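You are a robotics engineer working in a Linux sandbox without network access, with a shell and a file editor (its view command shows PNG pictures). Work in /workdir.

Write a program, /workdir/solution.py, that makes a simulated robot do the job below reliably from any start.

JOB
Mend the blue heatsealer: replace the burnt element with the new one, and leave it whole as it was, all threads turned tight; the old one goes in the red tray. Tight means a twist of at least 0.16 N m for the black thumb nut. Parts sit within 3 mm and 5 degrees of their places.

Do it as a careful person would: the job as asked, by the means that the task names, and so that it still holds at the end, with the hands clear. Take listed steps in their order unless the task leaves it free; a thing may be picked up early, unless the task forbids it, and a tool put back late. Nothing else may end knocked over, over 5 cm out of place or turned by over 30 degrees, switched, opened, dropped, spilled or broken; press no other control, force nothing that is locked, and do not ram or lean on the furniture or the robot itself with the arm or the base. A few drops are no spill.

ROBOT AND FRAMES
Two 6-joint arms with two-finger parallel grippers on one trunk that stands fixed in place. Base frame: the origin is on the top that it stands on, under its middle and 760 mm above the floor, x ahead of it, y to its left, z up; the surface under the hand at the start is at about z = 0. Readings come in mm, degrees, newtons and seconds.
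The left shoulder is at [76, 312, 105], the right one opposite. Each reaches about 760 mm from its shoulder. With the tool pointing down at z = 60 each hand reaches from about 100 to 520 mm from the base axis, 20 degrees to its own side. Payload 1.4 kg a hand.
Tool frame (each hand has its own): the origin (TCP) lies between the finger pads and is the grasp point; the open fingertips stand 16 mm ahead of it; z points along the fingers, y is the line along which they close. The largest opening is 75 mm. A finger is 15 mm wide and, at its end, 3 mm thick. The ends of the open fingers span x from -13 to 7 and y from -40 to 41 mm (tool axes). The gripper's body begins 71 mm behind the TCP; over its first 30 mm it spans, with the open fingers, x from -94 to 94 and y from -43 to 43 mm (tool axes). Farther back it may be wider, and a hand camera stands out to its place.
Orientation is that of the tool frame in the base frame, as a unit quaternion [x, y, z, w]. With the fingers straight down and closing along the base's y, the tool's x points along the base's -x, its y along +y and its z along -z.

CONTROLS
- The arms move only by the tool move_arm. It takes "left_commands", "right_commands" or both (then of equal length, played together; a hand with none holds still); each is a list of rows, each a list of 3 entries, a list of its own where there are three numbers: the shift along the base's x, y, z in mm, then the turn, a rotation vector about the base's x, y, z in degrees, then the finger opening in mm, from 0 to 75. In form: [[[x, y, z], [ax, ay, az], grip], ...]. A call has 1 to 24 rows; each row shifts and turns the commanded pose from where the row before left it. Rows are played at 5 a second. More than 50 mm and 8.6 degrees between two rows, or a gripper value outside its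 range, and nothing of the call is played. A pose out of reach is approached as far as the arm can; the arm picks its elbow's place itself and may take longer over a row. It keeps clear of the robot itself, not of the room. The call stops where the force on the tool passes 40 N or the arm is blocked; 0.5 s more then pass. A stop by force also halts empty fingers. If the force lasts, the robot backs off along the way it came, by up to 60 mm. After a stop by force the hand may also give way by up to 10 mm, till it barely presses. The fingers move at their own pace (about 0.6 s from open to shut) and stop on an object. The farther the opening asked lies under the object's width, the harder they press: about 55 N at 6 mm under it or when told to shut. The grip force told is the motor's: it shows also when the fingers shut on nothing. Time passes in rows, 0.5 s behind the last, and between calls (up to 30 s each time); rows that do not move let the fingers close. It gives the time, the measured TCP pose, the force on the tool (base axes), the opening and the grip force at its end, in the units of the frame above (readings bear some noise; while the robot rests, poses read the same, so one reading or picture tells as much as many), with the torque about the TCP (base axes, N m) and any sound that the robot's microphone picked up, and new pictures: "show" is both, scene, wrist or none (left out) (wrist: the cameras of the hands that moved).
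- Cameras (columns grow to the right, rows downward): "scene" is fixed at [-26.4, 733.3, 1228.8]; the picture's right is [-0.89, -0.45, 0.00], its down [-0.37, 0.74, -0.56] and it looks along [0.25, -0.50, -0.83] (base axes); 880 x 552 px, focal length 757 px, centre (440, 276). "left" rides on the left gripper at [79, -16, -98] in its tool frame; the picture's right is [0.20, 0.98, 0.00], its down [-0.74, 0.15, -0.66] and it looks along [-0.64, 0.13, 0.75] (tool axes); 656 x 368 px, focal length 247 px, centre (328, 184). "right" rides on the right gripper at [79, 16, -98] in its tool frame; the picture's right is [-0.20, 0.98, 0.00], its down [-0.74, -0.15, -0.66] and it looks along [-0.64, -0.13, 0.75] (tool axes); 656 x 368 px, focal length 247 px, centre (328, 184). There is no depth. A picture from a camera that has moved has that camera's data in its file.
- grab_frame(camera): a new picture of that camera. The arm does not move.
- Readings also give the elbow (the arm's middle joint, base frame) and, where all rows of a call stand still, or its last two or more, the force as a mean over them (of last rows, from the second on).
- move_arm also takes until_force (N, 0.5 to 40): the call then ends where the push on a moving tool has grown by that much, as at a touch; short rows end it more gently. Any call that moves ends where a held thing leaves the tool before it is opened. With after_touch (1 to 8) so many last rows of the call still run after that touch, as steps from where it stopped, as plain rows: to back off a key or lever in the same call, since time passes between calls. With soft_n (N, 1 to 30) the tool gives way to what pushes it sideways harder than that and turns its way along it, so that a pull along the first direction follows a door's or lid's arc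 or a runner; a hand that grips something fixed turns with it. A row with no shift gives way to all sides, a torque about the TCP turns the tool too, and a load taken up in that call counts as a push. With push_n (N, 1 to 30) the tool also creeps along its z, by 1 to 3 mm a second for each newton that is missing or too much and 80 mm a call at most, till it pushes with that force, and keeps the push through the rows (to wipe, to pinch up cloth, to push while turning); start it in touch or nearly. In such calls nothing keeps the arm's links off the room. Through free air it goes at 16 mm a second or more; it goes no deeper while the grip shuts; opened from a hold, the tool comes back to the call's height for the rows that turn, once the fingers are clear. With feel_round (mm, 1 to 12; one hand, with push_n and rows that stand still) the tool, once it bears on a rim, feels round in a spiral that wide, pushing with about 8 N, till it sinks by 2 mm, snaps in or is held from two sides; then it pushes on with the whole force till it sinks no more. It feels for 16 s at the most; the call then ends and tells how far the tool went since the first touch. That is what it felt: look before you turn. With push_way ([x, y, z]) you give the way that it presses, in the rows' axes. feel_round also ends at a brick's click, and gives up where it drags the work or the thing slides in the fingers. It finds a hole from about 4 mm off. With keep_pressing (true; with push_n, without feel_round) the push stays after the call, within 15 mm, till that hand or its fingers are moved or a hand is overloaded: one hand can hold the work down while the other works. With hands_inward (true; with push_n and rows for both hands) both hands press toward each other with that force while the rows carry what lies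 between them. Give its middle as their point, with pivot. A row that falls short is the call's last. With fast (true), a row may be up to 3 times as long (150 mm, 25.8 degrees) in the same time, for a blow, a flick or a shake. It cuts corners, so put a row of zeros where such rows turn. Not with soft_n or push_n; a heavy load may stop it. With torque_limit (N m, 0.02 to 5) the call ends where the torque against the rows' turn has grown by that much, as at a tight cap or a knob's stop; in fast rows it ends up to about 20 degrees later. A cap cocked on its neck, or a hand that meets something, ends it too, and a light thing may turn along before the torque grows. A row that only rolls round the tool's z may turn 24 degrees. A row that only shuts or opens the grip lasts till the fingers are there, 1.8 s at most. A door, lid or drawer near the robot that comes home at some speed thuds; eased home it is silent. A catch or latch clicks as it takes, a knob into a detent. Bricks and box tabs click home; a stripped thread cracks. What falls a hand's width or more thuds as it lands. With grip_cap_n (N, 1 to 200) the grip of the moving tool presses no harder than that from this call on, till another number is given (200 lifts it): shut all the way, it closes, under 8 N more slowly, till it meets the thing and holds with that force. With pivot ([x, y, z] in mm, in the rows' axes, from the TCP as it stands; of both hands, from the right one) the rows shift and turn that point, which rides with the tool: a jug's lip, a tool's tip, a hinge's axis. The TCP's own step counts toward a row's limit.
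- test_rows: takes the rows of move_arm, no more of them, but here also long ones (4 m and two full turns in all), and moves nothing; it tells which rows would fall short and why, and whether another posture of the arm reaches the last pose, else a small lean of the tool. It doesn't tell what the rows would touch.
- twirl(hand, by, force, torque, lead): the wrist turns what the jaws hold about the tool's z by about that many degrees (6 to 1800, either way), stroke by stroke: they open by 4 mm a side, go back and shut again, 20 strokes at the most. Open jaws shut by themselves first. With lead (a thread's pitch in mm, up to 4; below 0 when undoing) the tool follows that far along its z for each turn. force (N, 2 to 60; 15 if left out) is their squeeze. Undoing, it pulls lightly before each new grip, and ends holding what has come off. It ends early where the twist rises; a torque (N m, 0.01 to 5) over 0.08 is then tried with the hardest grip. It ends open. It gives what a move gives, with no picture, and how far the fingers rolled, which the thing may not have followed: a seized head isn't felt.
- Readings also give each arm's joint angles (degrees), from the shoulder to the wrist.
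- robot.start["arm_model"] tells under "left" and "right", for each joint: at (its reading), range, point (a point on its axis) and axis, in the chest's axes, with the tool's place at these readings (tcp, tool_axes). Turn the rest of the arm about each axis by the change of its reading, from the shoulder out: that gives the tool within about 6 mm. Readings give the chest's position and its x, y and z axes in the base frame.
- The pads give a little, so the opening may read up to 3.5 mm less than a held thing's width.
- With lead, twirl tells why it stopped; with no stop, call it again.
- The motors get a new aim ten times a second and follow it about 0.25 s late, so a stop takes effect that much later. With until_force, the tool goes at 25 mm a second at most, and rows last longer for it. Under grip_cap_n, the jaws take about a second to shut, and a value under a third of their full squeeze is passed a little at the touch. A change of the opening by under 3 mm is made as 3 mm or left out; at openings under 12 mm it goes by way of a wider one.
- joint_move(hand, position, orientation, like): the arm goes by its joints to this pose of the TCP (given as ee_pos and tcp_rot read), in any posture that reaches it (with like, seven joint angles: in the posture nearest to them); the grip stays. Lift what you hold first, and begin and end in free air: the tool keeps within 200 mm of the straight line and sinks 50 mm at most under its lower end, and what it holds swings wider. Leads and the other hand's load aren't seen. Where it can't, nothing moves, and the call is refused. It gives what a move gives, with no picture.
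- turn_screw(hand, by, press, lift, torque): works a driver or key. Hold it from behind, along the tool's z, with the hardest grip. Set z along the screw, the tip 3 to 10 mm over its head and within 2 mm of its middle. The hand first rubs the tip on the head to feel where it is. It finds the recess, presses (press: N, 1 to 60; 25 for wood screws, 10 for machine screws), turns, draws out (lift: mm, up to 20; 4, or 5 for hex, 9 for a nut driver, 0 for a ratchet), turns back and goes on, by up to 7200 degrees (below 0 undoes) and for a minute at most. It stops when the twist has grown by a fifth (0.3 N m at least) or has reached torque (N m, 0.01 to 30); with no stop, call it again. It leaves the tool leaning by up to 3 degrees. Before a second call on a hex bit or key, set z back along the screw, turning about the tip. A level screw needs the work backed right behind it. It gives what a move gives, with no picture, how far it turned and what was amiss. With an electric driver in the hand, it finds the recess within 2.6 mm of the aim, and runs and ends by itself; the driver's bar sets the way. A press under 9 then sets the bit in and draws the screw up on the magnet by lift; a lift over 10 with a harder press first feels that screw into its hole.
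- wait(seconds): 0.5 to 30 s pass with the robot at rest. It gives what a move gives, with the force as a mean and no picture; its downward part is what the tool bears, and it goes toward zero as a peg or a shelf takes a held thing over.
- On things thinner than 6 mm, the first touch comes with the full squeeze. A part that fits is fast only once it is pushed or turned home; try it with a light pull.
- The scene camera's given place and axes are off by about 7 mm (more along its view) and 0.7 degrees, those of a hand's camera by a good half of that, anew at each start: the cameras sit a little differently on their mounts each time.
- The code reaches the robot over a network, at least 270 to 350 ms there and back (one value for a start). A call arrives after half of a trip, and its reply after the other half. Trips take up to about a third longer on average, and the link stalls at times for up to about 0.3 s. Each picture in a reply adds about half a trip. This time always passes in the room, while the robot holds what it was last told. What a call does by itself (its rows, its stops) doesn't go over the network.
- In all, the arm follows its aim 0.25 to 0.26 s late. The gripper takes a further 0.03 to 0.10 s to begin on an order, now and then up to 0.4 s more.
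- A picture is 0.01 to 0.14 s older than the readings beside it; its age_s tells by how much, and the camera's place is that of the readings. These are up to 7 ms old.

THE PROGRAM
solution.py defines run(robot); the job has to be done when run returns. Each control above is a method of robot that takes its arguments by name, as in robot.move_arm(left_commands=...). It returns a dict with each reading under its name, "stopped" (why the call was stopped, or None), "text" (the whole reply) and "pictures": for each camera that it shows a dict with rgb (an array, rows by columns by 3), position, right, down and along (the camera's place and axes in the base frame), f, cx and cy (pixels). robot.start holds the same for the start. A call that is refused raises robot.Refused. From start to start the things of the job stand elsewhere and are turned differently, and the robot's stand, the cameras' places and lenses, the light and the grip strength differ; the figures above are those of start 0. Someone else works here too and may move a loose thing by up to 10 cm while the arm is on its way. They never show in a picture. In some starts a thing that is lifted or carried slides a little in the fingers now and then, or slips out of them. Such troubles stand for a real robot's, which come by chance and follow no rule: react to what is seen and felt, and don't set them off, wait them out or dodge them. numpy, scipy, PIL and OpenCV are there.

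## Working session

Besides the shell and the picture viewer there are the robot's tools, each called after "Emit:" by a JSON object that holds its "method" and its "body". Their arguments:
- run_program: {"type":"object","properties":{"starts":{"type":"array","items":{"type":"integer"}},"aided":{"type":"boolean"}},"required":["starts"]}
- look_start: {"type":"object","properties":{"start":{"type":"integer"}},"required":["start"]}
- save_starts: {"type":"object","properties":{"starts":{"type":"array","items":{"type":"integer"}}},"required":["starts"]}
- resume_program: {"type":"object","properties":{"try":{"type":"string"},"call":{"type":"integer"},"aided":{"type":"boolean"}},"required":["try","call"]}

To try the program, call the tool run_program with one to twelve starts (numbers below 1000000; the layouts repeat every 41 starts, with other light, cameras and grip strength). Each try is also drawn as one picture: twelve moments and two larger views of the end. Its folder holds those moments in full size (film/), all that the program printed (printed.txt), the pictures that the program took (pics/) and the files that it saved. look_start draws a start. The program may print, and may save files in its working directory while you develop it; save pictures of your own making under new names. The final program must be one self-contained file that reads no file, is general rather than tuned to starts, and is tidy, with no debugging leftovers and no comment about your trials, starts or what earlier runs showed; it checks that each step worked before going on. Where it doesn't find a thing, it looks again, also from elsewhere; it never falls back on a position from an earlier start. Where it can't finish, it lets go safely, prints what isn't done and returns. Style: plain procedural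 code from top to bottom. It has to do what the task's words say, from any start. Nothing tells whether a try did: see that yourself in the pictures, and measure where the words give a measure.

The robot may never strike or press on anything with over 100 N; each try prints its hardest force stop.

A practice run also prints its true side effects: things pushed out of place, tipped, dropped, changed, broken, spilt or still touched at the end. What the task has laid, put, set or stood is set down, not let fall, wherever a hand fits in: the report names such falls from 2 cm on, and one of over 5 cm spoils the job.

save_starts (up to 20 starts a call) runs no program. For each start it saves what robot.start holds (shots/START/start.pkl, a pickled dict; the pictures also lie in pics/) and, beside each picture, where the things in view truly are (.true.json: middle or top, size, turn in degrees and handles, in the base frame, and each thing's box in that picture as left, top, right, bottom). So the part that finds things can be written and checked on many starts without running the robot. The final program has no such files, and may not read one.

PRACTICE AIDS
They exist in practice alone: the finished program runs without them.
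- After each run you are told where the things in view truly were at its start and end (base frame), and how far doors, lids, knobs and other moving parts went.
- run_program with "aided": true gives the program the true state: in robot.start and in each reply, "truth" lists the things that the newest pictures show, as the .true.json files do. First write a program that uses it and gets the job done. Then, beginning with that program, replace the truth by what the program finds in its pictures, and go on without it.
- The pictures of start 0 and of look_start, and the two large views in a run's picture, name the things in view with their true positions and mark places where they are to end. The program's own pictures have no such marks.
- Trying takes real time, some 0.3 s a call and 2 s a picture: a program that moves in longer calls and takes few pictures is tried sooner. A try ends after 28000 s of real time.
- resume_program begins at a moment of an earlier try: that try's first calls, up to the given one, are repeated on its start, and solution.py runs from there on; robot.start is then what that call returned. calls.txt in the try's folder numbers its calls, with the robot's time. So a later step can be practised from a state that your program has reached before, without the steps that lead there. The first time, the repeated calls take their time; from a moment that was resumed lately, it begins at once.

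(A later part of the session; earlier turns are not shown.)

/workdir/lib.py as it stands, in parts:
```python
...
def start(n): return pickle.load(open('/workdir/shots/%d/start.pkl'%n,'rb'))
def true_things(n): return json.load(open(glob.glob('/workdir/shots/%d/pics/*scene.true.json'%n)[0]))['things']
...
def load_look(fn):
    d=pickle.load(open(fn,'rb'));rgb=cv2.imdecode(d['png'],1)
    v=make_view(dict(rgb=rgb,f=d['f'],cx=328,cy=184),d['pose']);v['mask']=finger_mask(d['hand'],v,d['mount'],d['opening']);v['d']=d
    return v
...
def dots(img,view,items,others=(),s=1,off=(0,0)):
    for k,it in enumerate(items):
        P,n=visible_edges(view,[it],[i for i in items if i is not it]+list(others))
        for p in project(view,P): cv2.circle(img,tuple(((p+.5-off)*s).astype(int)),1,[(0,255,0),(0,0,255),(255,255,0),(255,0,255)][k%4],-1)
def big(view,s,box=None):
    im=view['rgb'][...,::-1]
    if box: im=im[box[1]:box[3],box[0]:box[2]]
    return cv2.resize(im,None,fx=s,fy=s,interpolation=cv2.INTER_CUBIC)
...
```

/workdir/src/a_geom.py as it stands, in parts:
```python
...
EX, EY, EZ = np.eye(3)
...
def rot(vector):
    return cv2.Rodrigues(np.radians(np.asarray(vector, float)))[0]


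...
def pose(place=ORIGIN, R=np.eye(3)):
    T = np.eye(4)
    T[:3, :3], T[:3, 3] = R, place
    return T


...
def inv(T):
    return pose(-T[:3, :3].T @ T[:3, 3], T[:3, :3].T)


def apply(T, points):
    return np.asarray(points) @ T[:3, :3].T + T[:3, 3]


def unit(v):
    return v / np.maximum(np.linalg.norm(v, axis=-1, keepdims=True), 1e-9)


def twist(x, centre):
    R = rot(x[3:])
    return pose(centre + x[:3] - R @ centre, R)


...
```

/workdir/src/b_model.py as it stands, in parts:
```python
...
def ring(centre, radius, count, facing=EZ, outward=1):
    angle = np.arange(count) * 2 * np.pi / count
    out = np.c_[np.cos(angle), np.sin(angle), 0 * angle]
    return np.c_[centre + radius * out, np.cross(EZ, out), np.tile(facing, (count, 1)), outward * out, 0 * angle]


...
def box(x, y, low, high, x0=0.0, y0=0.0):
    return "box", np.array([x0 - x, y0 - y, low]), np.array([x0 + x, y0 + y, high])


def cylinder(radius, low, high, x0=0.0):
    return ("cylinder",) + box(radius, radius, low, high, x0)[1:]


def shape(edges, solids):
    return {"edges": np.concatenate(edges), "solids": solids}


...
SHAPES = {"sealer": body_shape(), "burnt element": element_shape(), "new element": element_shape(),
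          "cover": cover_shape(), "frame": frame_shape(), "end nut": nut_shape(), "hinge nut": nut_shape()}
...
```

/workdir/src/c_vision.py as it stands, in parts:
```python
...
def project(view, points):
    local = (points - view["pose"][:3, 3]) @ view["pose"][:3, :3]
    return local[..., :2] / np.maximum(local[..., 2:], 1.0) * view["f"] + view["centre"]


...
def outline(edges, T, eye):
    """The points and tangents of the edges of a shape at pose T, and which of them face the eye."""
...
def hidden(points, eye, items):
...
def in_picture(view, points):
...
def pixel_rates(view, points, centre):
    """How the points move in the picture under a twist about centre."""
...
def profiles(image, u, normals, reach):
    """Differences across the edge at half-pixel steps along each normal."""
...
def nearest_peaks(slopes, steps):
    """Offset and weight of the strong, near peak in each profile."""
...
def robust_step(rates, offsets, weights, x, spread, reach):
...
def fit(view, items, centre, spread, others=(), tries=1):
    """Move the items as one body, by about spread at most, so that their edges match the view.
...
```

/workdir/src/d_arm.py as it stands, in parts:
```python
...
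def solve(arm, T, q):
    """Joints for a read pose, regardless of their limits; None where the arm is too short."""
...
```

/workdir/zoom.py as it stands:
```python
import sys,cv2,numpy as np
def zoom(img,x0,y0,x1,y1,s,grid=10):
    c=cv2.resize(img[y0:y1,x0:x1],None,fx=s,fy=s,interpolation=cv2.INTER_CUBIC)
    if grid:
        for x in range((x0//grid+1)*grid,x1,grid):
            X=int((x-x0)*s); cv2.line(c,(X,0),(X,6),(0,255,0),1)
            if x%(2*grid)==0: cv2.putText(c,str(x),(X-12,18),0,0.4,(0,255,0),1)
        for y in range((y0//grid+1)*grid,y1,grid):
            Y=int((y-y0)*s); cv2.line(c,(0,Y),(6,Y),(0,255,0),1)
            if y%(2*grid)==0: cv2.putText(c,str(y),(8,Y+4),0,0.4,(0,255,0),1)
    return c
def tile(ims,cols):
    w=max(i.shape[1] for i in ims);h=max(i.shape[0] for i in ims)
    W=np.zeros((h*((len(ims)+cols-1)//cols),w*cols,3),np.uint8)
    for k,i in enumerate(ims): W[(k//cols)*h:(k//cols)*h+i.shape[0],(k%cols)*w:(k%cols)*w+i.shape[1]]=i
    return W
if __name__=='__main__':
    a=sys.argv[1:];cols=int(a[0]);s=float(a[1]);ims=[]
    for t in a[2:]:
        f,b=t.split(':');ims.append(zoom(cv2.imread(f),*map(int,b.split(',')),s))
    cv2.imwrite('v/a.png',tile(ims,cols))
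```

View /workdir/v/a.png

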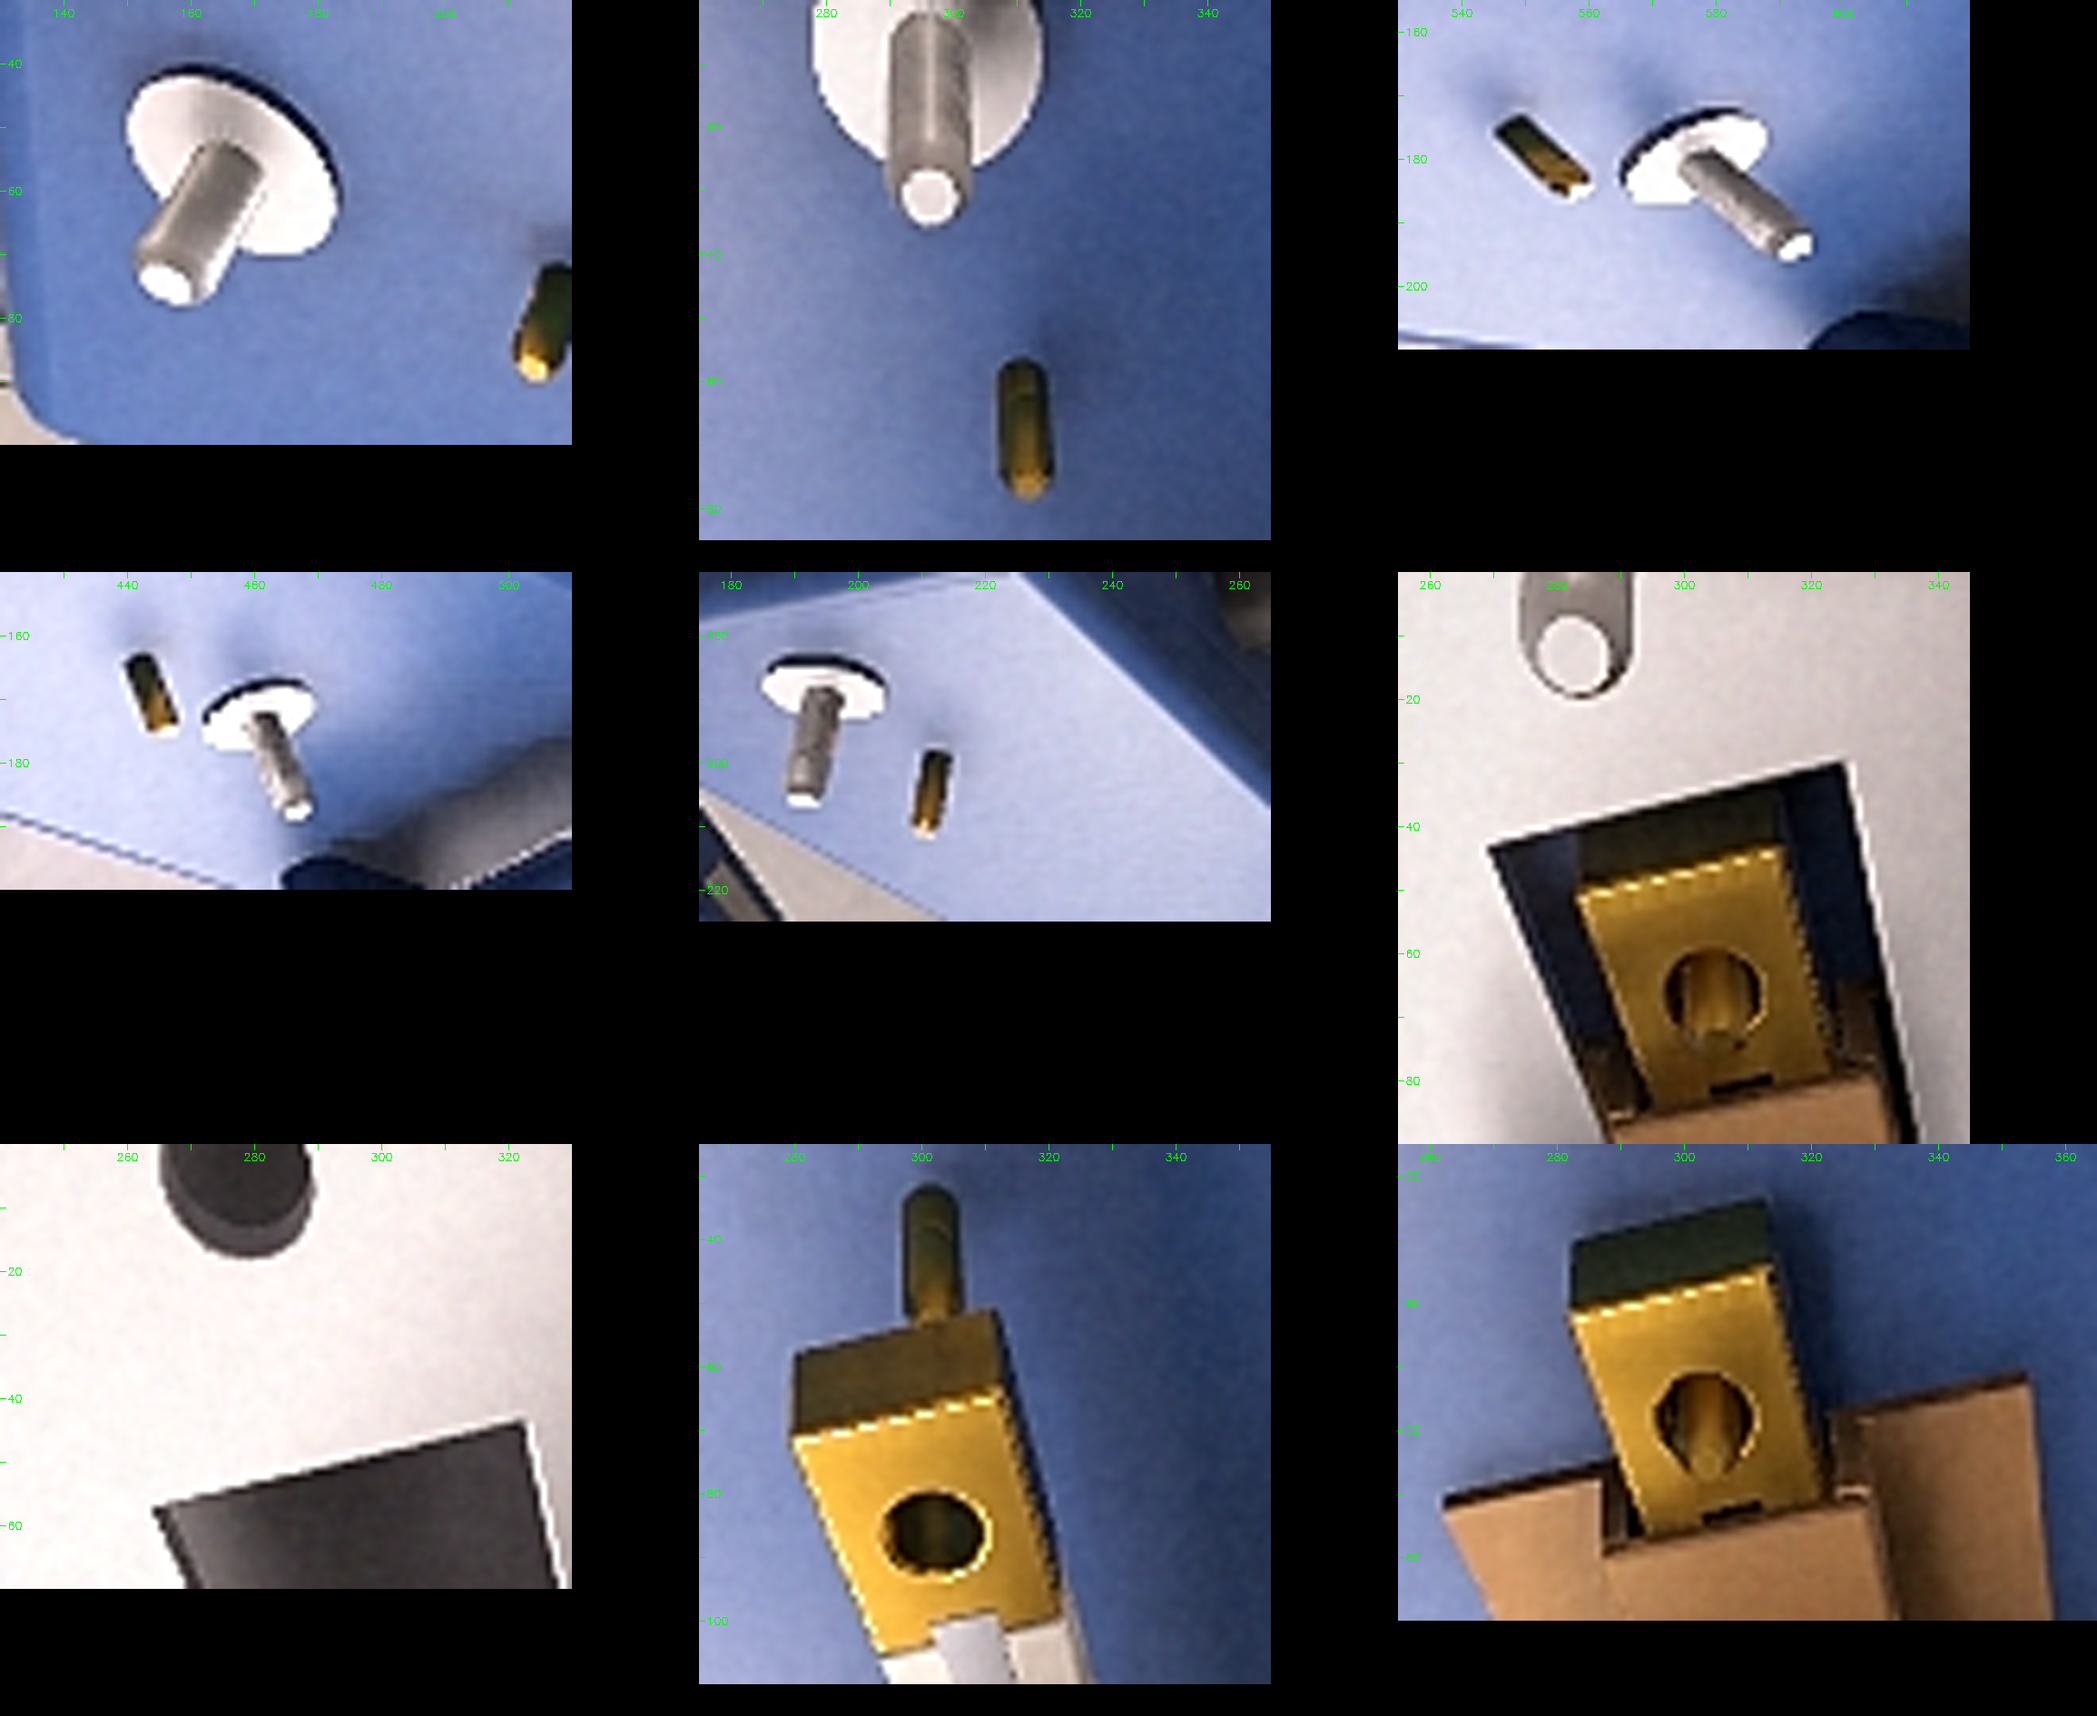

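```bash
cd /workdir && cat > ba2.py <<'EOF'
from lib import *
def moved(E,T):
    E=E.copy();E[:,:3]=apply(T,E[:,:3])
    for i in(3,6,9): E[:,i:i+3]=E[:,i:i+3]@T[:3,:3].T
    return E
def ln(a,b,n1,n2,n,r=0):
    a, b = np.array(a, float), np.array(b, float);al=(np.arange(n)[:,None]+.5)/n
    return np.c_[a + (b - a) * al, np.tile(np.r_[unit(b - a), n1, n2, r], (n, 1))]
def shf(x,r,lo,hi,n=4): return np.concatenate([ln((x,0,lo),(x,0,hi),a*EX,b*EY,n,r) for a in(-1,1) for b in(-1,1)])
def rect(x,y,z,nx,ny,f=EZ,o=1): return np.concatenate([np.r_[ln((-x,s*y,z),(x,s*y,z),f,o*s*EY,nx),ln((s*x,-y,z),(s*x,y,z),f,o*s*EX,ny)] for s in(-1,1)])
P=dict(wr=8,wz=62,sr=2.8,st=2,sz=78,sx=114,pr=2,pt=1.2,pz=71,px=90,ky=12,kz0=20,kz1=40,dx=-95,dz=32,dr=14,dy=54,
  cx=84,cw=20,ct=1.5,cr=8.5,ch=10,ex=97.8,ey=6,ez=7.5,eh=2.8,eb=82,er=2,ey2=6,ez2=7.5,fh=3.8,fx=127,fy=24,fz=3,fwx=100,fwy=10.1,fl=70,ft=11.9,fi=21.7,ix=161,iy=40.1,ir=5.6,ie=-132.9,itop=60)
def shapes(P):
    g=type('o',(),P)
    B=SHAPES['sealer'];E=[B['edges']];So=list(B['solids'])
    for s in(-1,1):
        E+=[ring((s*g.sx,0,g.wz),g.wr,20),shf(s*g.sx,g.sr,64,g.sz-2,6),ring((s*g.sx,0,g.sz),g.st,8),shf(s*g.px,g.pr,60.5,g.pz-2,6),ring((s*g.px,0,g.pz),g.pt,6)]
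        So+=[cylinder(2.3,60,g.sz,s*g.sx)]
    E+=[ln((-133.1,-g.ky,z),(-133.1,g.ky,z),-EX,-EX,8) for z in(g.kz0,g.kz1)]+[ln((-133.1,y,g.kz0),(-133.1,y,g.kz1),-EX,-EX,8) for y in(-g.ky,g.ky)]
    D=pose((g.dx,40,g.dz),rot(-90*EX));E+=[moved(np.r_[ring((0,0,g.dy-40),g.dr,28),shf(0,g.dr,1,g.dy-41,5)],D)]
    out={'sealer':shape(E,So)}
    out['cover']=shape([rect(g.cx,g.cr,g.ch,40,10)]+[ln((-g.cx,s*g.cw,g.ct),(g.cx,s*g.cw,g.ct),EZ,s*EY,40) for s in(-1,1)]+[ln((e*g.cx,s*g.cr,g.ct),(e*g.cx,s*g.cw,g.ct),EZ,e*EX,6) for s in(-1,1) for e in(-1,1)],[box(g.cx,g.cr,0,g.ch),box(g.cx,g.cw,0,g.ct)])
    E=[]
    for s in(-1,1):
        E+=[ln((s*g.ex,-g.ey,g.ez),(s*g.ex,g.ey,g.ez),EZ,s*EX,8),ln((s*g.ex,-g.ey,0),(s*g.ex,g.ey,0),-EZ,s*EX,8),ring((s*g.px,0,g.ez),g.eh,12,outward=-1),ln((s*g.eb,-g.ey,g.ez),(s*g.eb,g.ey,g.ez),EZ,EZ,8),
            ln((-80,s*g.ey2,g.ez2),(80,s*g.ey2,g.ez2),EZ,s*EY,40),ln((-80,s*g.ey2,0),(80,s*g.ey2,0),-EZ,s*EY,40),ln((-80,s*g.er,g.ez+.3),(80,s*g.er,g.ez+.3),EZ,EZ,20)]
        for e in(-1,1): E+=[ln((s*g.eb,e*g.ey,g.ez),(s*g.ex,e*g.ey,g.ez),EZ,e*EY,8),ln((s*g.ex,e*g.ey,0),(s*g.ex,e*g.ey,g.ez),s*EX,e*EY,4)]
    out['burnt element']=out['new element']=shape(E,[box(g.ex,g.ey,0,g.ez-.2)])
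    E=[rect(g.fwx,g.fwy,g.fz,50,12,o=-1)]
    for s in(-1,1):
        E+=[ln((s*g.fx,-g.fy,g.fz),(s*g.fx,g.fy,g.fz),EZ,s*EX,18),ln((-g.fl,s*g.fy,g.ft),(g.fl,s*g.fy,g.ft),EZ,s*EY,35),ln((-g.fl,s*g.fi,g.ft),(g.fl,s*g.fi,g.ft),EZ,-s*EY,17),ring((s*g.sx,0,g.fz),g.fh,14,outward=-1)]
        for e in(-1,1): E+=[ln((e*g.fl,s*g.fy,g.fz),(e*g.fx,s*g.fy,g.fz),EZ,s*EY,14),ln((e*g.fl,s*g.fy,3),(e*g.fl,s*g.fy,g.ft),e*EX,s*EY,4)]
    out['frame']=shape(E,SHAPES['frame']['solids'])
    out['end nut']=out['hinge nut']=SHAPES['end nut']
    return out
def groups():
    G=[]
    for n in range(19,62):
        v=load_look('runs/013_start8/looks/%03d.pkl'%n);d=v['d'];S=d['poses']['sealer'];held=d['held']
        Ps=dict(d['poses']);tool=v['pose']@inv(d['mount'])
        if held: Ps[held[0]]=tool@held[1]
        names=['sealer']+d['fitted'];loose=[k for k in('frame','cover','burnt element','new element') if k in Ps and k not in names and (k!='new element' or n>=53)]
        for gr in [names]+[[k] for k in loose]:
            G.append(dict(n=n,v=v,names=gr,poses=[Ps[k] for k in gr],others=[(k,Ps[k]) for k in names+loose if k not in gr],x=np.zeros(6),c=Ps[gr[0]][:3,3].copy()))
    return G
def setup(g,Sh):
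    M=twist(g['x'],g['c']);it=[(Sh[k],M@T) for k,T in zip(g['names'],g['poses'])];eye=g['v']['pose'][:3,3]
    return it,[np.concatenate(a) for a in zip(*[outline(f['edges'],T,eye) for f,T in it])]
if __name__=='__main__':
    G=groups();Sh=shapes(P);keep=[]
    for g in G:
        it,_=setup(g,Sh);f=fit(g['v'],it,g['c'],[2,2,1.5,.7,.7,.7],[(Sh[k],T) for k,T in g['others']],tries=2);g['x']=f['twist']
        if f['count']>60 and f['share']>.5: keep.append(g)
    G=keep;print(len(G));K=[k for k in P if k[0]!='i'];P0=dict(P)
    for reach in(6,5,4,3,3,2,2,2):
        Sh=shapes(P);Sd=[shapes(dict(P,**{k:P[k]+.01})) for k in K];H=np.diag([1/.02**2 if k in('sx',) else 1/4.**2 for k in K]);b=H@np.array([P0[k]-P[k] for k in K])
        for g in G:
            v=g['v'];it,(pts,tan,seen)=setup(g,Sh);seen&=in_picture(v,pts);seen[seen]=~hidden(pts[seen],v['pose'][:3,3],it+[(Sh[k],T) for k,T in g['others']])
            p=pts[seen];u=project(v,p);al=unit(project(v,p+.1*tan[seen])-u);nr=np.c_[al[:,1],-al[:,0]]
            sl,st=profiles(v['image'],u,nr,reach);off,w=nearest_peaks(np.linalg.norm(sl,axis=2),st)
            Jx=np.einsum('ni,nij->nj',nr,pixel_rates(v,p,g['c']+g['x'][:3]))
            sp=np.array([3,3,3,1.5,1.5,1.5]);stp,_,m=robust_step(Jx,off,w,g['x'],sp,min(reach,3));g['x']=g['x']+stp;r=off-Jx@stp;g['share']=m.mean();g['cnt']=m.sum()
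            Jp=np.stack([((project(v,setup(dict(g,x=g['x']-stp),s)[1][0][seen])-u)*nr).sum(1)/.01 for s in Sd],1)
            w=w/(1+(r/(.3*reach))**2)**2;A=(Jx.T*w)@Jx+np.diag(1/sp**2);C=(Jx.T*w)@Jp
            H+=(Jp.T*w)@Jp-C.T@np.linalg.solve(A,C);b+=(Jp.T*w)@r
        d=np.linalg.solve(H,b)
        for k,x in zip(K,d): P[k]+=x
        print(reach,np.mean([g['share'] for g in G]))
    print({k:round(float(P[k]),2) for k in K})
    for g in G: print(g['n'],g['names'][0],len(g['names']),g['x'].round(1),'%.2f'%g['share'],g['cnt'])
    pickle.dump((P,[(g['n'],g['names'],g['x']) for g in G]),open('ba2.pkl','wb'))
    Sh=shapes(P);ims=[]
    for n in(22,30,32,42,49,50,51,55,60,61,26,36):
        gs=[g for g in G if g['n']==n]
        if not gs: continue
        im=big(gs[0]['v'],2,(130,0,620,260)).copy()
        for g in gs: dots(im,g['v'],setup(g,Sh)[0],[(Sh[k],T) for k,T in g['others']],2,(130,0))
        ims.append(im)
    cv2.imwrite('v/a.png',tile(ims[:6],2));cv2.imwrite('v/b.png',tile(ims[6:],2))
EOF
time python ba2.py
```

```text
108
6 0.8142617431989074
5 0.8901377675586171
4 0.8905276750282328
3 0.9125977718141307
3 0.9244258464691754
2 0.9320163814731823
2 0.9403627670527794
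2 0.9339444205870555
{'wr': 7.02, 'wz': 62.03, 'sr': 2.45, 'st': 1.5, 'sz': 77.51, 'sx': 113.99, 'pr': 1.91, 'pt': 0.91, 'pz': 71.71, 'px': 90.03, 'ky': 13.45, 'kz0': 17.48, 'kz1': 37.22, 'dx': -95.01, 'dz': 32.63, 'dr': 13.85, 'dy': 53.64, 'cx': 84.05, 'cw': 19.88, 'ct': 1.96, 'cr': 8.59, 'ch': 10.05, 'ex': 97.81, 'ey': 5.91, 'ez': 7.45, 'eh': 2.76, 'eb': 82.28, 'er': 2.0, 'ey2': 5.9, 'ez2': 7.38, 'fh': 3.09, 'fx': 127.03, 'fy': 23.98, 'fz': 3.04, 'fwx': 100.06, 'fwy': 10.12, 'fl': 69.62, 'ft': 11.57, 'fi': 21.97}
19 sealer 4 [0.1 0.5 0.4 0.1 0.1 0. ] 0.91 620
20 sealer 4 [-0.8 -0.6  0.  -0.1  0.3  0. ] 0.87 630
21 sealer 4 [ 0.3 -0.9  0.2  0.2  0.2 -0.3] 0.93 555
22 sealer 4 [-0.9  0.9  0.3  0.1 -0.   0.1] 0.96 607
23 sealer 4 [-0.8  1.3  0.2  0.2 -0.1  0.2] 0.96 603
24 sealer 3 [ 0.4  0.2  0.5  0.  -0.3  0. ] 0.88 265
24 frame 1 [ 1.1  0.1 -0.1  0.  -0.4 -0. ] 0.98 254
25 sealer 3 [-0.1 -0.2  0.1 -0.2  0.2  0.1] 0.90 210
25 frame 1 [ 1.1  0.1 -0.  -0.  -0.5  0. ] 0.97 258
26 sealer 3 [ 0.5 -0.6 -1.  -0.1 -0.4  0. ] 0.94 210
26 frame 1 [ 1.   0.  -0.1 -0.  -0.5  0. ] 0.97 258
27 sealer 3 [ 1.4 -0.7  0.   0.1 -0.5 -0.2] 0.94 216
27 frame 1 [ 0.6 -0.1  0.1  0.1 -0.2 -0.1] 0.99 278
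28 sealer 3 [ 0.1 -0.1  0.5  0.1 -0.  -0.2] 0.92 311
28 frame 1 [ 0.5  1.2  0.   0.2 -0.2  0.1] 0.98 315
29 sealer 3 [ 0.6 -0.7  0.1 -0.1 -0.1 -0.1] 0.91 563
29 frame 1 [ 0.9  0.  -1.8 -0.3 -0.3  0.2] 0.95 195
30 sealer 3 [-0.4  0.7  0.2  0.   0.1  0.1] 0.89 514
31 sealer 3 [-0.7  0.8  0.2  0.   0.1  0.2] 0.95 375
31 frame 1 [-0.3  0.9 -0.4 -0.1 -0.3  0.3] 0.95 338
32 sealer 3 [ 0.2 -0.5 -0.2 -0.   0.1 -0.2] 0.92 359
32 frame 1 [ 0.7  0.4 -0.9 -0.1 -0.3  0. ] 0.95 336
33 sealer 3 [ 0.1 -0.3  0.1 -0.  -0.1 -0.1] 0.92 362
33 frame 1 [ 0.3  0.3 -0.8 -0.1 -0.3  0.1] 0.93 329
34 sealer 2 [-0.3  0.1  0.3  0.   0.5 -0. ] 0.89 150
34 frame 1 [ 0.5  0.6 -0.8 -0.1 -0.3  0.1] 0.94 335
34 cover 1 [ 0.7 -1.1  0.5 -0.   0.1  0.1] 0.92 99
35 sealer 2 [-0.5 -0.   0.6  0.   0.6  0. ] 0.96 161
35 frame 1 [ 0.4  0.4 -0.4 -0.1 -0.4  0.2] 0.95 337
35 cover 1 [ 0.6 -1.   0.5  0.   0.4  0.1] 0.88 94
36 sealer 2 [-0.9  0.  -0.6 -0.1  0.3  0.1] 0.78 196
36 frame 1 [-0.7  0.7 -0.8 -0.1  0.1  0.2] 0.94 219
36 cover 1 [ 0.8 -0.1  0.3 -0.2 -0.4 -0. ] 0.96 104
37 sealer 2 [ 0.2 -0.6  0.2 -0.1  0.1 -0.1] 0.81 200
37 frame 1 [ 0.6  0.2 -0.6 -0.3 -0.1  0.1] 0.90 178
37 cover 1 [ 1.2 -0.2 -0.4  0.  -0.3 -0.1] 0.97 171
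38 sealer 2 [-0.1  0.8 -0.4  0.2  0.2  0.1] 0.90 325
38 frame 1 [ 0.2  1.2 -1.1 -0.2 -0.1  0.1] 0.93 218
38 cover 1 [ 1.   0.9 -1.5  0.3 -0.3 -0. ] 0.99 183
39 sealer 2 [-0.6 -0.1  0.2  0.   0.3  0.1] 0.90 492
39 frame 1 [-0.1  0.4 -0.8 -0.  -0.2  0.2] 0.97 332
39 cover 1 [ 0.5  0.  -0.8  0.1  0.2  0. ] 1.00 197
40 sealer 2 [-0.4  0.1  0.1 -0.   0.1 -0. ] 0.90 503
40 cover 1 [ 0.3  0.4 -0.2 -0.2 -0.  -0.1] 0.99 133
41 sealer 2 [-0.9  0.4 -0.   0.1  0.5  0.2] 0.92 366
41 frame 1 [-0.2  0.7 -0.9 -0.  -0.2  0.3] 0.96 342
41 cover 1 [ 0.1  0.7 -1.5  0.4  0.3 -0.1] 1.00 161
42 sealer 2 [-0.   0.2  0.1  0.1  0.2 -0. ] 0.86 370
42 frame 1 [ 0.9  0.7 -0.9 -0.1 -0.4  0.1] 0.93 330
42 cover 1 [ 0.8  0.3 -1.3  0.4  0.1 -0.3] 0.99 169
43 sealer 2 [ 0.6  1.1 -0.4  0.3 -0.5  0. ] 0.85 369
43 frame 1 [ 0.4  0.8 -0.8 -0.1 -0.4  0.1] 0.92 327
43 cover 1 [ 0.4  0.6 -1.1  0.3  0.1 -0.3] 0.98 172
44 sealer 1 [ 0.4 -0.2  0.1  0.  -0.1 -0. ] 0.94 101
44 frame 1 [ 0.8  0.2 -1.  -0.1 -0.4  0.1] 0.95 338
44 cover 1 [ 0.9  0.2 -1.2  0.3  0.1 -0.2] 1.00 172
44 burnt element 1 [ 0.2  0.3 -0.2 -0.1  0.2  0.1] 0.92 121
45 sealer 1 [ 0.4 -0.2  0.2  0.  -0.2 -0.1] 1.00 102
45 frame 1 [ 0.9  0.7 -1.  -0.1 -0.4  0.1] 0.92 327
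45 cover 1 [ 1.1  0.4 -1.2  0.3  0.1 -0.2] 1.00 165
45 burnt element 1 [ 0.2  0.4 -0.1  0.  -0.1  0.1] 0.89 118
46 burnt element 1 [ 0.8 -0.1 -0.   0.  -0.5  0.2] 0.90 119
47 burnt element 1 [ 0.6 -0.2  0.5 -0.4 -0.3 -0. ] 0.92 237
48 sealer 1 [-0.6 -0.3 -1.1 -0.3 -0.3  0.4] 0.95 140
48 burnt element 1 [ 1.4  0.3 -0.2  0.3 -0.3 -0. ] 0.91 243
49 sealer 1 [ 0.1  0.4  0.3  0.  -0.2  0. ] 0.88 265
49 frame 1 [ 0.5  0.9 -1.  -0.  -0.4  0.2] 0.96 337
49 cover 1 [ 1.   0.7 -0.9  0.1  0.1 -0. ] 1.00 202
50 sealer 1 [ 0.4 -0.3  0.1 -0.  -0.2 -0.1] 0.86 299
50 cover 1 [ 1.   0.2 -0.5 -0.2 -0.2 -0.2] 0.99 136
50 burnt element 1 [ 0.9 -0.5 -0.5 -0.9  0.2 -0.4] 0.97 211
51 sealer 1 [ 0.4  0.4  0.9  0.1 -0.2  0. ] 0.97 277
51 cover 1 [ 1.  -0.   0.7  0.1 -0.2  0. ] 1.00 74
52 sealer 1 [ 0.3 -0.1  0.4 -0.  -0.2 -0. ] 0.91 186
52 frame 1 [ 0.7  0.6 -1.  -0.1 -0.4  0.1] 0.96 341
52 cover 1 [ 0.9  0.8 -1.2  0.1  0.2 -0.1] 0.99 178
53 sealer 1 [ 0.7  0.5  0.4  0.1 -0.5  0.2] 0.88 184
53 frame 1 [ 1.3  0.1  0.2 -0.1  0.1  0.1] 0.99 150
53 cover 1 [ 2.2 -0.4 -0.5  0.5 -0.2  0.1] 0.95 108
53 new element 1 [ 0.8 -0.   0.6 -0.2 -0.8 -0. ] 0.92 147
54 sealer 1 [ 1.   0.4 -0.7 -0.  -0.1  0. ] 0.76 88
54 frame 1 [ 0.6 -0.  -0.8 -0.2  0.2 -0. ] 0.95 338
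54 cover 1 [ 1.9 -0.4 -1.4  0.4  0.4  0.3] 0.93 143
54 burnt element 1 [ 0.4  0.3  0.2 -0.2 -0.2 -0.2] 0.99 265
54 new element 1 [ 0.2  0.7 -0.8  0.   0.  -0.1] 0.84 214
55 sealer 1 [ 0.7  0.6 -0.2  0.  -0.6  0.3] 0.96 122
55 frame 1 [ 0.9 -0.3 -1.4 -0.2  0.2  0.1] 0.98 57
55 cover 1 [ 1.8 -0.  -1.3 -0.2 -0.3 -0.2] 0.93 116
55 new element 1 [ 0.2  0.2 -0.6 -0.3 -0.8 -0.2] 0.91 242
56 sealer 1 [ 0.   0.9 -1.1 -0.2 -0.4  0.5] 0.94 113
56 frame 1 [-0.1 -0.6 -2.3 -0.4  0.1  0.2] 0.99 83
56 cover 1 [ 1.3  0.1 -2.  -0.4 -0.3 -0. ] 0.94 106
56 new element 1 [-0.2 -0.2 -0.5 -0.6 -0.1 -0.1] 0.90 241
57 sealer 1 [ 0.2  0.8 -0.3 -0.1 -0.4  0.4] 0.94 114
57 frame 1 [ 0.6 -0.3 -1.5 -0.2 -0.   0.1] 1.00 98
57 cover 1 [ 0.5 -0.4 -1.1 -0.2  0.1 -0.9] 0.92 97
57 new element 1 [-0.   0.7 -0.7 -0.3 -0.2 -0.1] 0.87 233
58 sealer 1 [-0.2  0.9 -0.9 -0.1 -0.3  0.5] 0.96 153
58 new element 1 [-0.   1.1 -0.3  0.3  0.2 -0.1] 0.92 119
59 sealer 1 [ 0.4  1.1 -0.4 -0.  -0.4  0.5] 0.90 158
59 new element 1 [ 0.1  1.  -0.4  0.2  0.2 -0.2] 0.92 121
60 sealer 1 [ 0.5  0.4 -0.   0.1 -0.5  0.2] 0.88 190
60 frame 1 [ 1.4  0.3 -0.2  0.1  0.  -0. ] 0.91 117
60 new element 1 [ 0.   0.7 -0.1  0.1  0.  -0.3] 0.89 118
61 sealer 1 [-0.4 -0.  -0.1 -0.1  0.2 -0.1] 0.97 98
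61 frame 1 [ 0.2  0.7 -1.1 -0.1 -0.3  0.1] 0.95 338
61 cover 1 [ 0.3  0.5 -1.5  0.3  0.1 -0.1] 1.00 165
61 new element 1 [ 0.   0.9  0.   0.3  0.1 -0.3] 0.89 118
real	0m35.168s
user	0m50.515s
sys	0m2.092s
```

View /workdir/v/a.png

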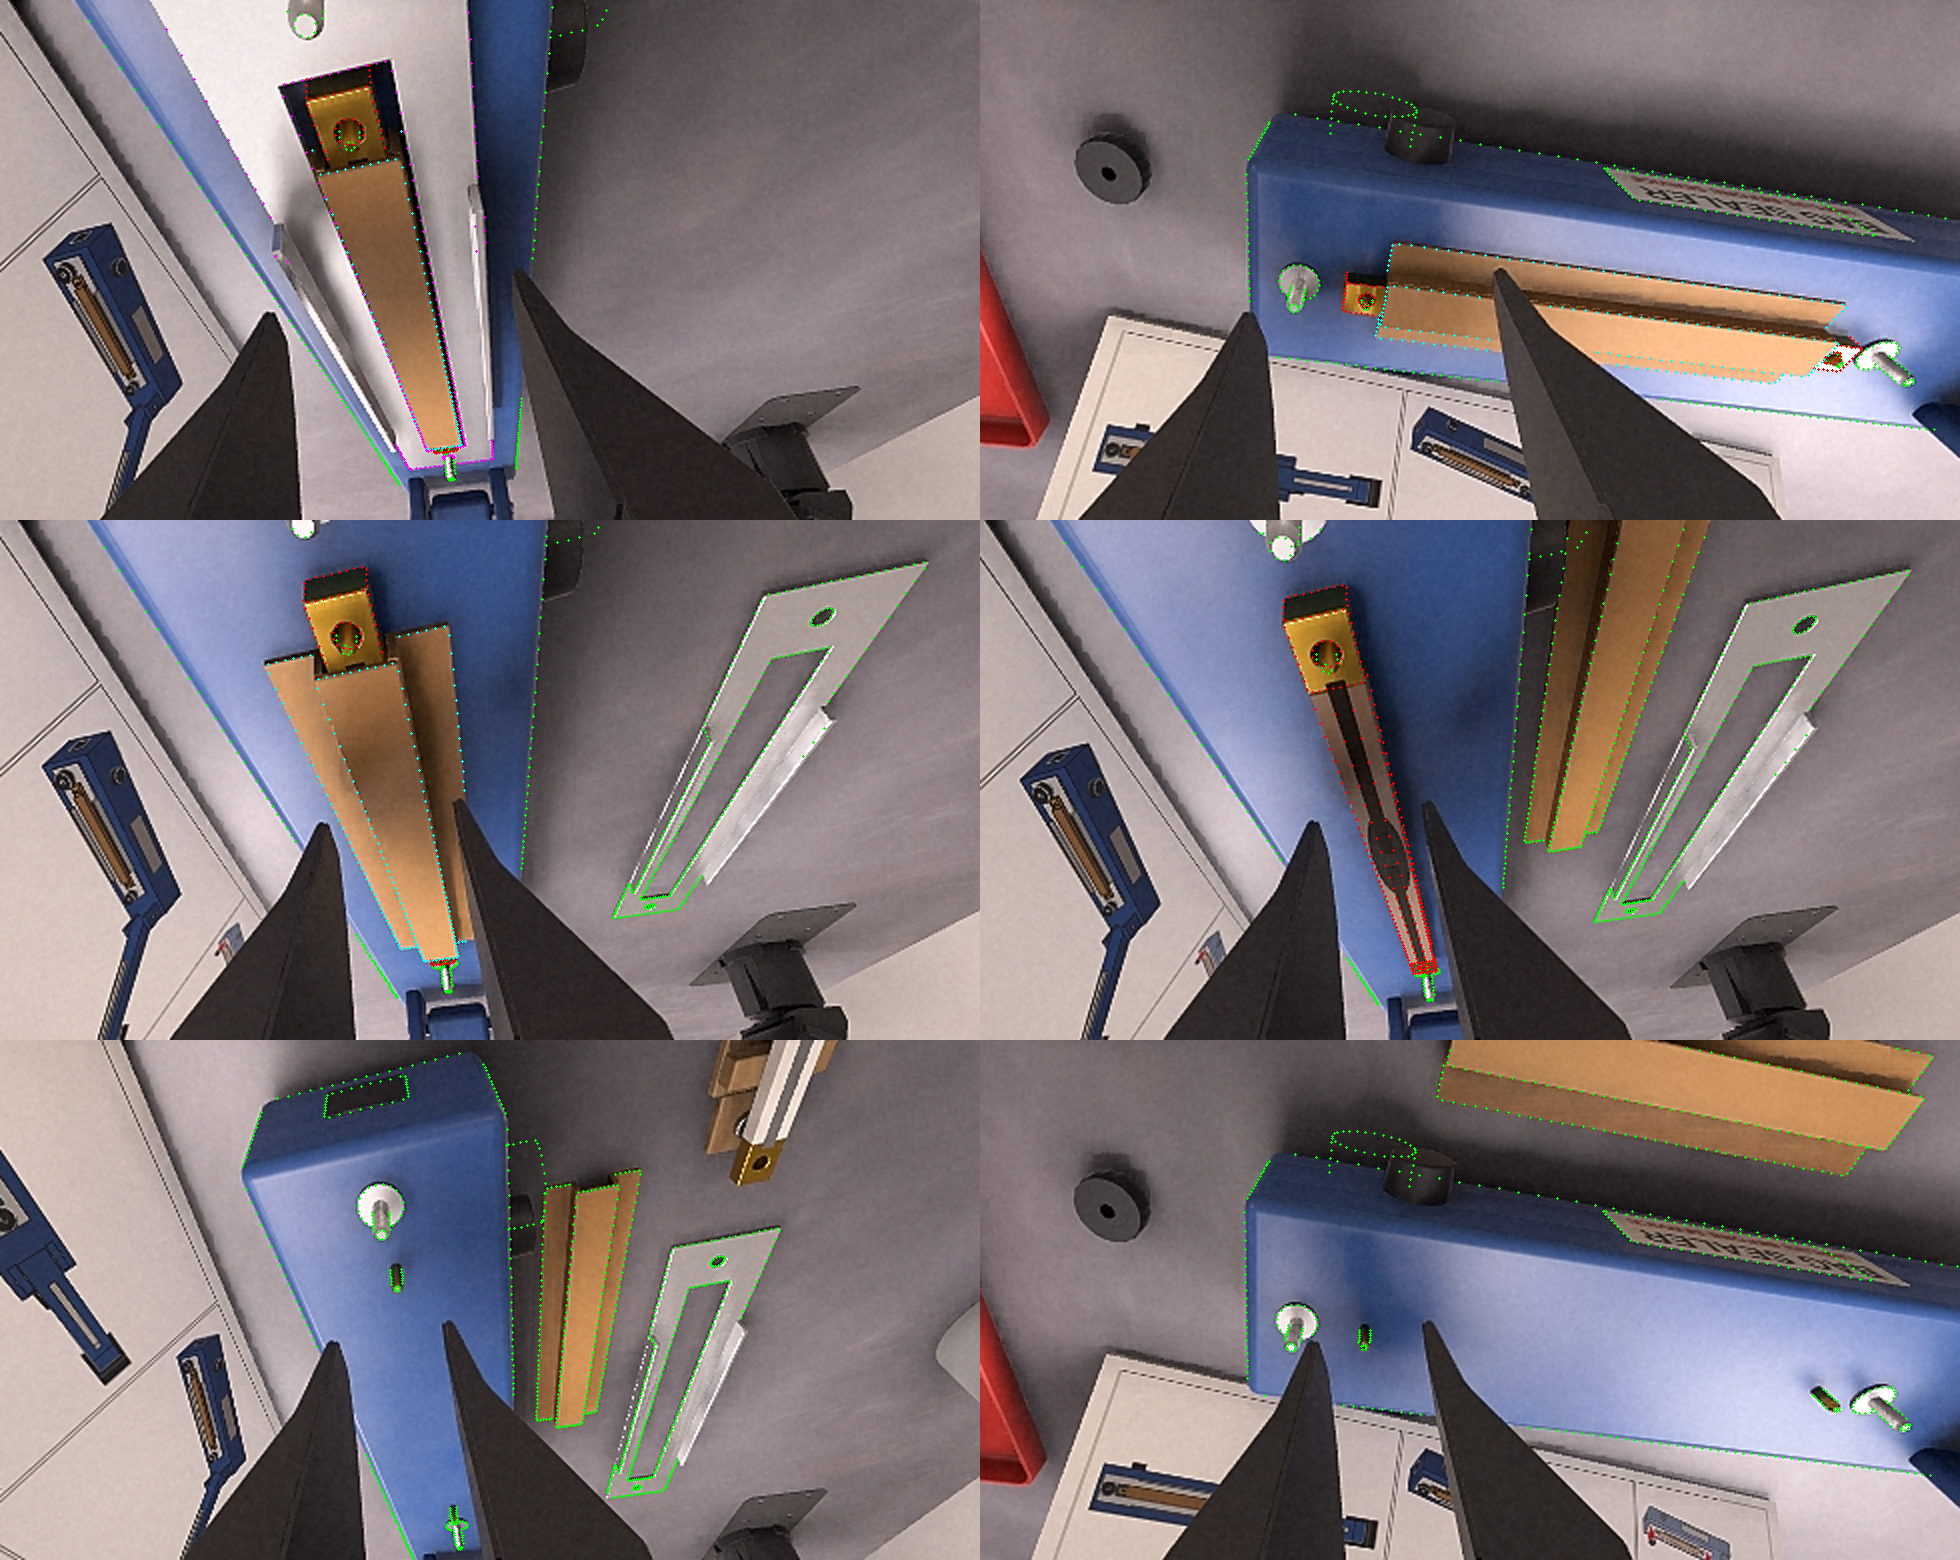

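```bash
cd /workdir && sed -i 's/dx=-95,dz=32,dr=14,dy=54/dx=-75,dz=30,dr=11,dy=52/; s/wr=8,wz=62,sr=2.8,st=2/wr=7,wz=62,sr=2.5,st=1.5/; s/fh=3.8/fh=3.2/; s/ky=12,kz0=20,kz1=40/ky=13.4,kz0=17.5,kz1=37.2/' ba2.py && python ba2.py | grep "'wr'"; ls runs/012_start4; sed -n '/^def run/,$p' runs/012_start4/solution.py; head -8 runs/013_start8/printed.txt | cut -c1-520
```

```text
{'wr': 7.03, 'wz': 62.0, 'sr': 2.45, 'st': 1.49, 'sz': 77.48, 'sx': 113.99, 'pr': 1.9, 'pt': 0.94, 'pz': 71.61, 'px': 90.04, 'ky': 13.45, 'kz0': 17.45, 'kz1': 37.18, 'dx': -77.96, 'dz': 30.81, 'dr': 11.02, 'dy': 51.54, 'cx': 84.05, 'cw': 19.89, 'ct': 1.94, 'cr': 8.59, 'ch': 10.03, 'ex': 97.83, 'ey': 5.91, 'ez': 7.43, 'eh': 2.76, 'eb': 82.3, 'er': 2.0, 'ey2': 5.89, 'ez2': 7.37, 'fh': 3.09, 'fx': 127.03, 'fy': 23.98, 'fz': 3.01, 'fwx': 100.05, 'fwy': 10.12, 'fl': 69.59, 'ft': 11.55, 'fi': 21.97}
calls.txt
film
film.png
looks
pics
printed.txt
solution.py
def run(robot):
    robot=Counter(robot);set_up(robot);R=world['arms']['right'];L=world['arms']['left']
    c=truth(robot,'blue heatsealer')[0]['centre'];S=flat(c[0]+6,c[1]-116,0,90);c=S[:3,3]
    world['poses']['sealer']=S;world['fitted']=['burnt element','cover','frame','end nut','hinge nut']
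    for n in world['fitted']: world['poses'][n]=S@SEATS[n]
    for a in (L,R):
        a['mount'],sh=fit_mount(a['hand'],robot.start['pictures'][a['hand']],a['opening']);print('mount',gap(a['mount'],mount_pose(a['hand'],np.zeros(6))),sh)
    sight(L)
    travel(L,raised(nut_hand((S@SEATS['hinge nut'])[:3,3],-10),70),pace=20);sight(L)
    undo_nut(L,'hinge nut');sight(L);print(xt('black thumb nut'))
    travel(L,hand_pose((200,330,60),0,10));sight(L)
    checkpoint('left')
    travel(R,hand_pose((c[0]-90,c[1]-130,170),30,15));sight(R)
    undo_nut(R,'end nut');sight(R);print(xt('black thumb nut'))
    P=np.array([c[0]-10,c[1]-195,0])
    travel(R,raised(nut_hand(P,20),30));sight(R);lower(R,nut_hand(P,20));set_grip(R,40);go(R,raised(nut_hand(P,20),30));sight(R)
    R['held']=None;print(xt('black thumb nut'))
    checkpoint('nuts')
0 25 ["right hand would fall short: row 1 (row 1: the arm would meet the robot's body; short by 45.0 mm and 3.0 degrees; no clear posture reaches the last pose from he", 'every row is in reach', 'every row is in reach']
0 100 ['every row is in reach', 'every row is in reach', 'every row is in reach']
-50 25 ['every row is in reach', 'every row is in reach', 'every row is in reach']
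-50 100 ['every row is in reach', 'every row is in reach', 'every row is in reach']
50 25 ['every row is in reach', 'every row is in reach', 'every row is in reach']
50 100 ['every row is in reach', 'every row is in reach', 'every row is in reach']
  look 19 right doubt 1.0 0.25 [0.4 0.2 0.1 0.2 0.1 0. ] share 0.94 n 509
  look 20 right doubt 0.9 0.24 [-0.2 -0.5  0.3 -0.1  0.2  0.1] share 0.92 n 554
```

```bash
cd /workdir && python - <<'EOF'
from lib import *
s=start(0)
print([k for k in s])
m=s['arm_model']['right']
for k in m: print(k,np.array(m[k]).round(2).tolist())
for t in true_things(0): print({k:t[k] for k in t if k!='box'})
ims=[cv2.resize(start(n)['pictures']['scene']['rgb'][...,::-1],None,fx=.55,fy=.55,interpolation=cv2.INTER_AREA) for n in range(20)]
cv2.imwrite('v/a.png',tile(ims,4))
EOF
```

```text
['stopped', 'text', 'time', 'left_ee_pos', 'left_tcp_rot', 'left_contact_force', 'left_torque', 'left_opening', 'left_grip_force', 'left_joint angles', 'left_elbow', 'right_ee_pos', 'right_tcp_rot', 'right_contact_force', 'right_torque', 'right_opening', 'right_grip_force', 'right_joint angles', 'right_elbow', 'chest position', 'chest axes', 'pictures', 'arm_model']
at [0.43, 25.51, 0.0, 73.65, 81.92, 89.55, 0.44]
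range [[-148.0, 173.0], [-88.0, 118.0], [0.0, 0.0], [2.0, 175.0], [-88.0, 88.0], [2.0, 178.0], [-118.0, 118.0]]
point [[60.0, -300.0, -40.9], [80.0, -299.8, 0.0], [80.0, -299.8, 0.0], [193.7, -299.0, 238.3], [445.1, -297.1, 258.5], [483.2, -296.8, 183.8], [443.1, -296.9, 149.2]]
axis [[0.0, 0.0, 1.0], [-0.01, 1.0, 0.0], [0.0, 0.0, 0.0], [-0.01, 1.0, 0.0], [-0.01, 1.0, 0.0], [-1.0, -0.01, 0.02], [-0.02, 0.01, -1.0]]Traceback (most recent call last):
  File "<stdin>", line 5, in <module>
numpy._core._exceptions._UFuncOutputCastingError: Cannot cast ufunc 'multiply' output from dtype('float64') to dtype('bool') with casting rule 'same_kind'
```

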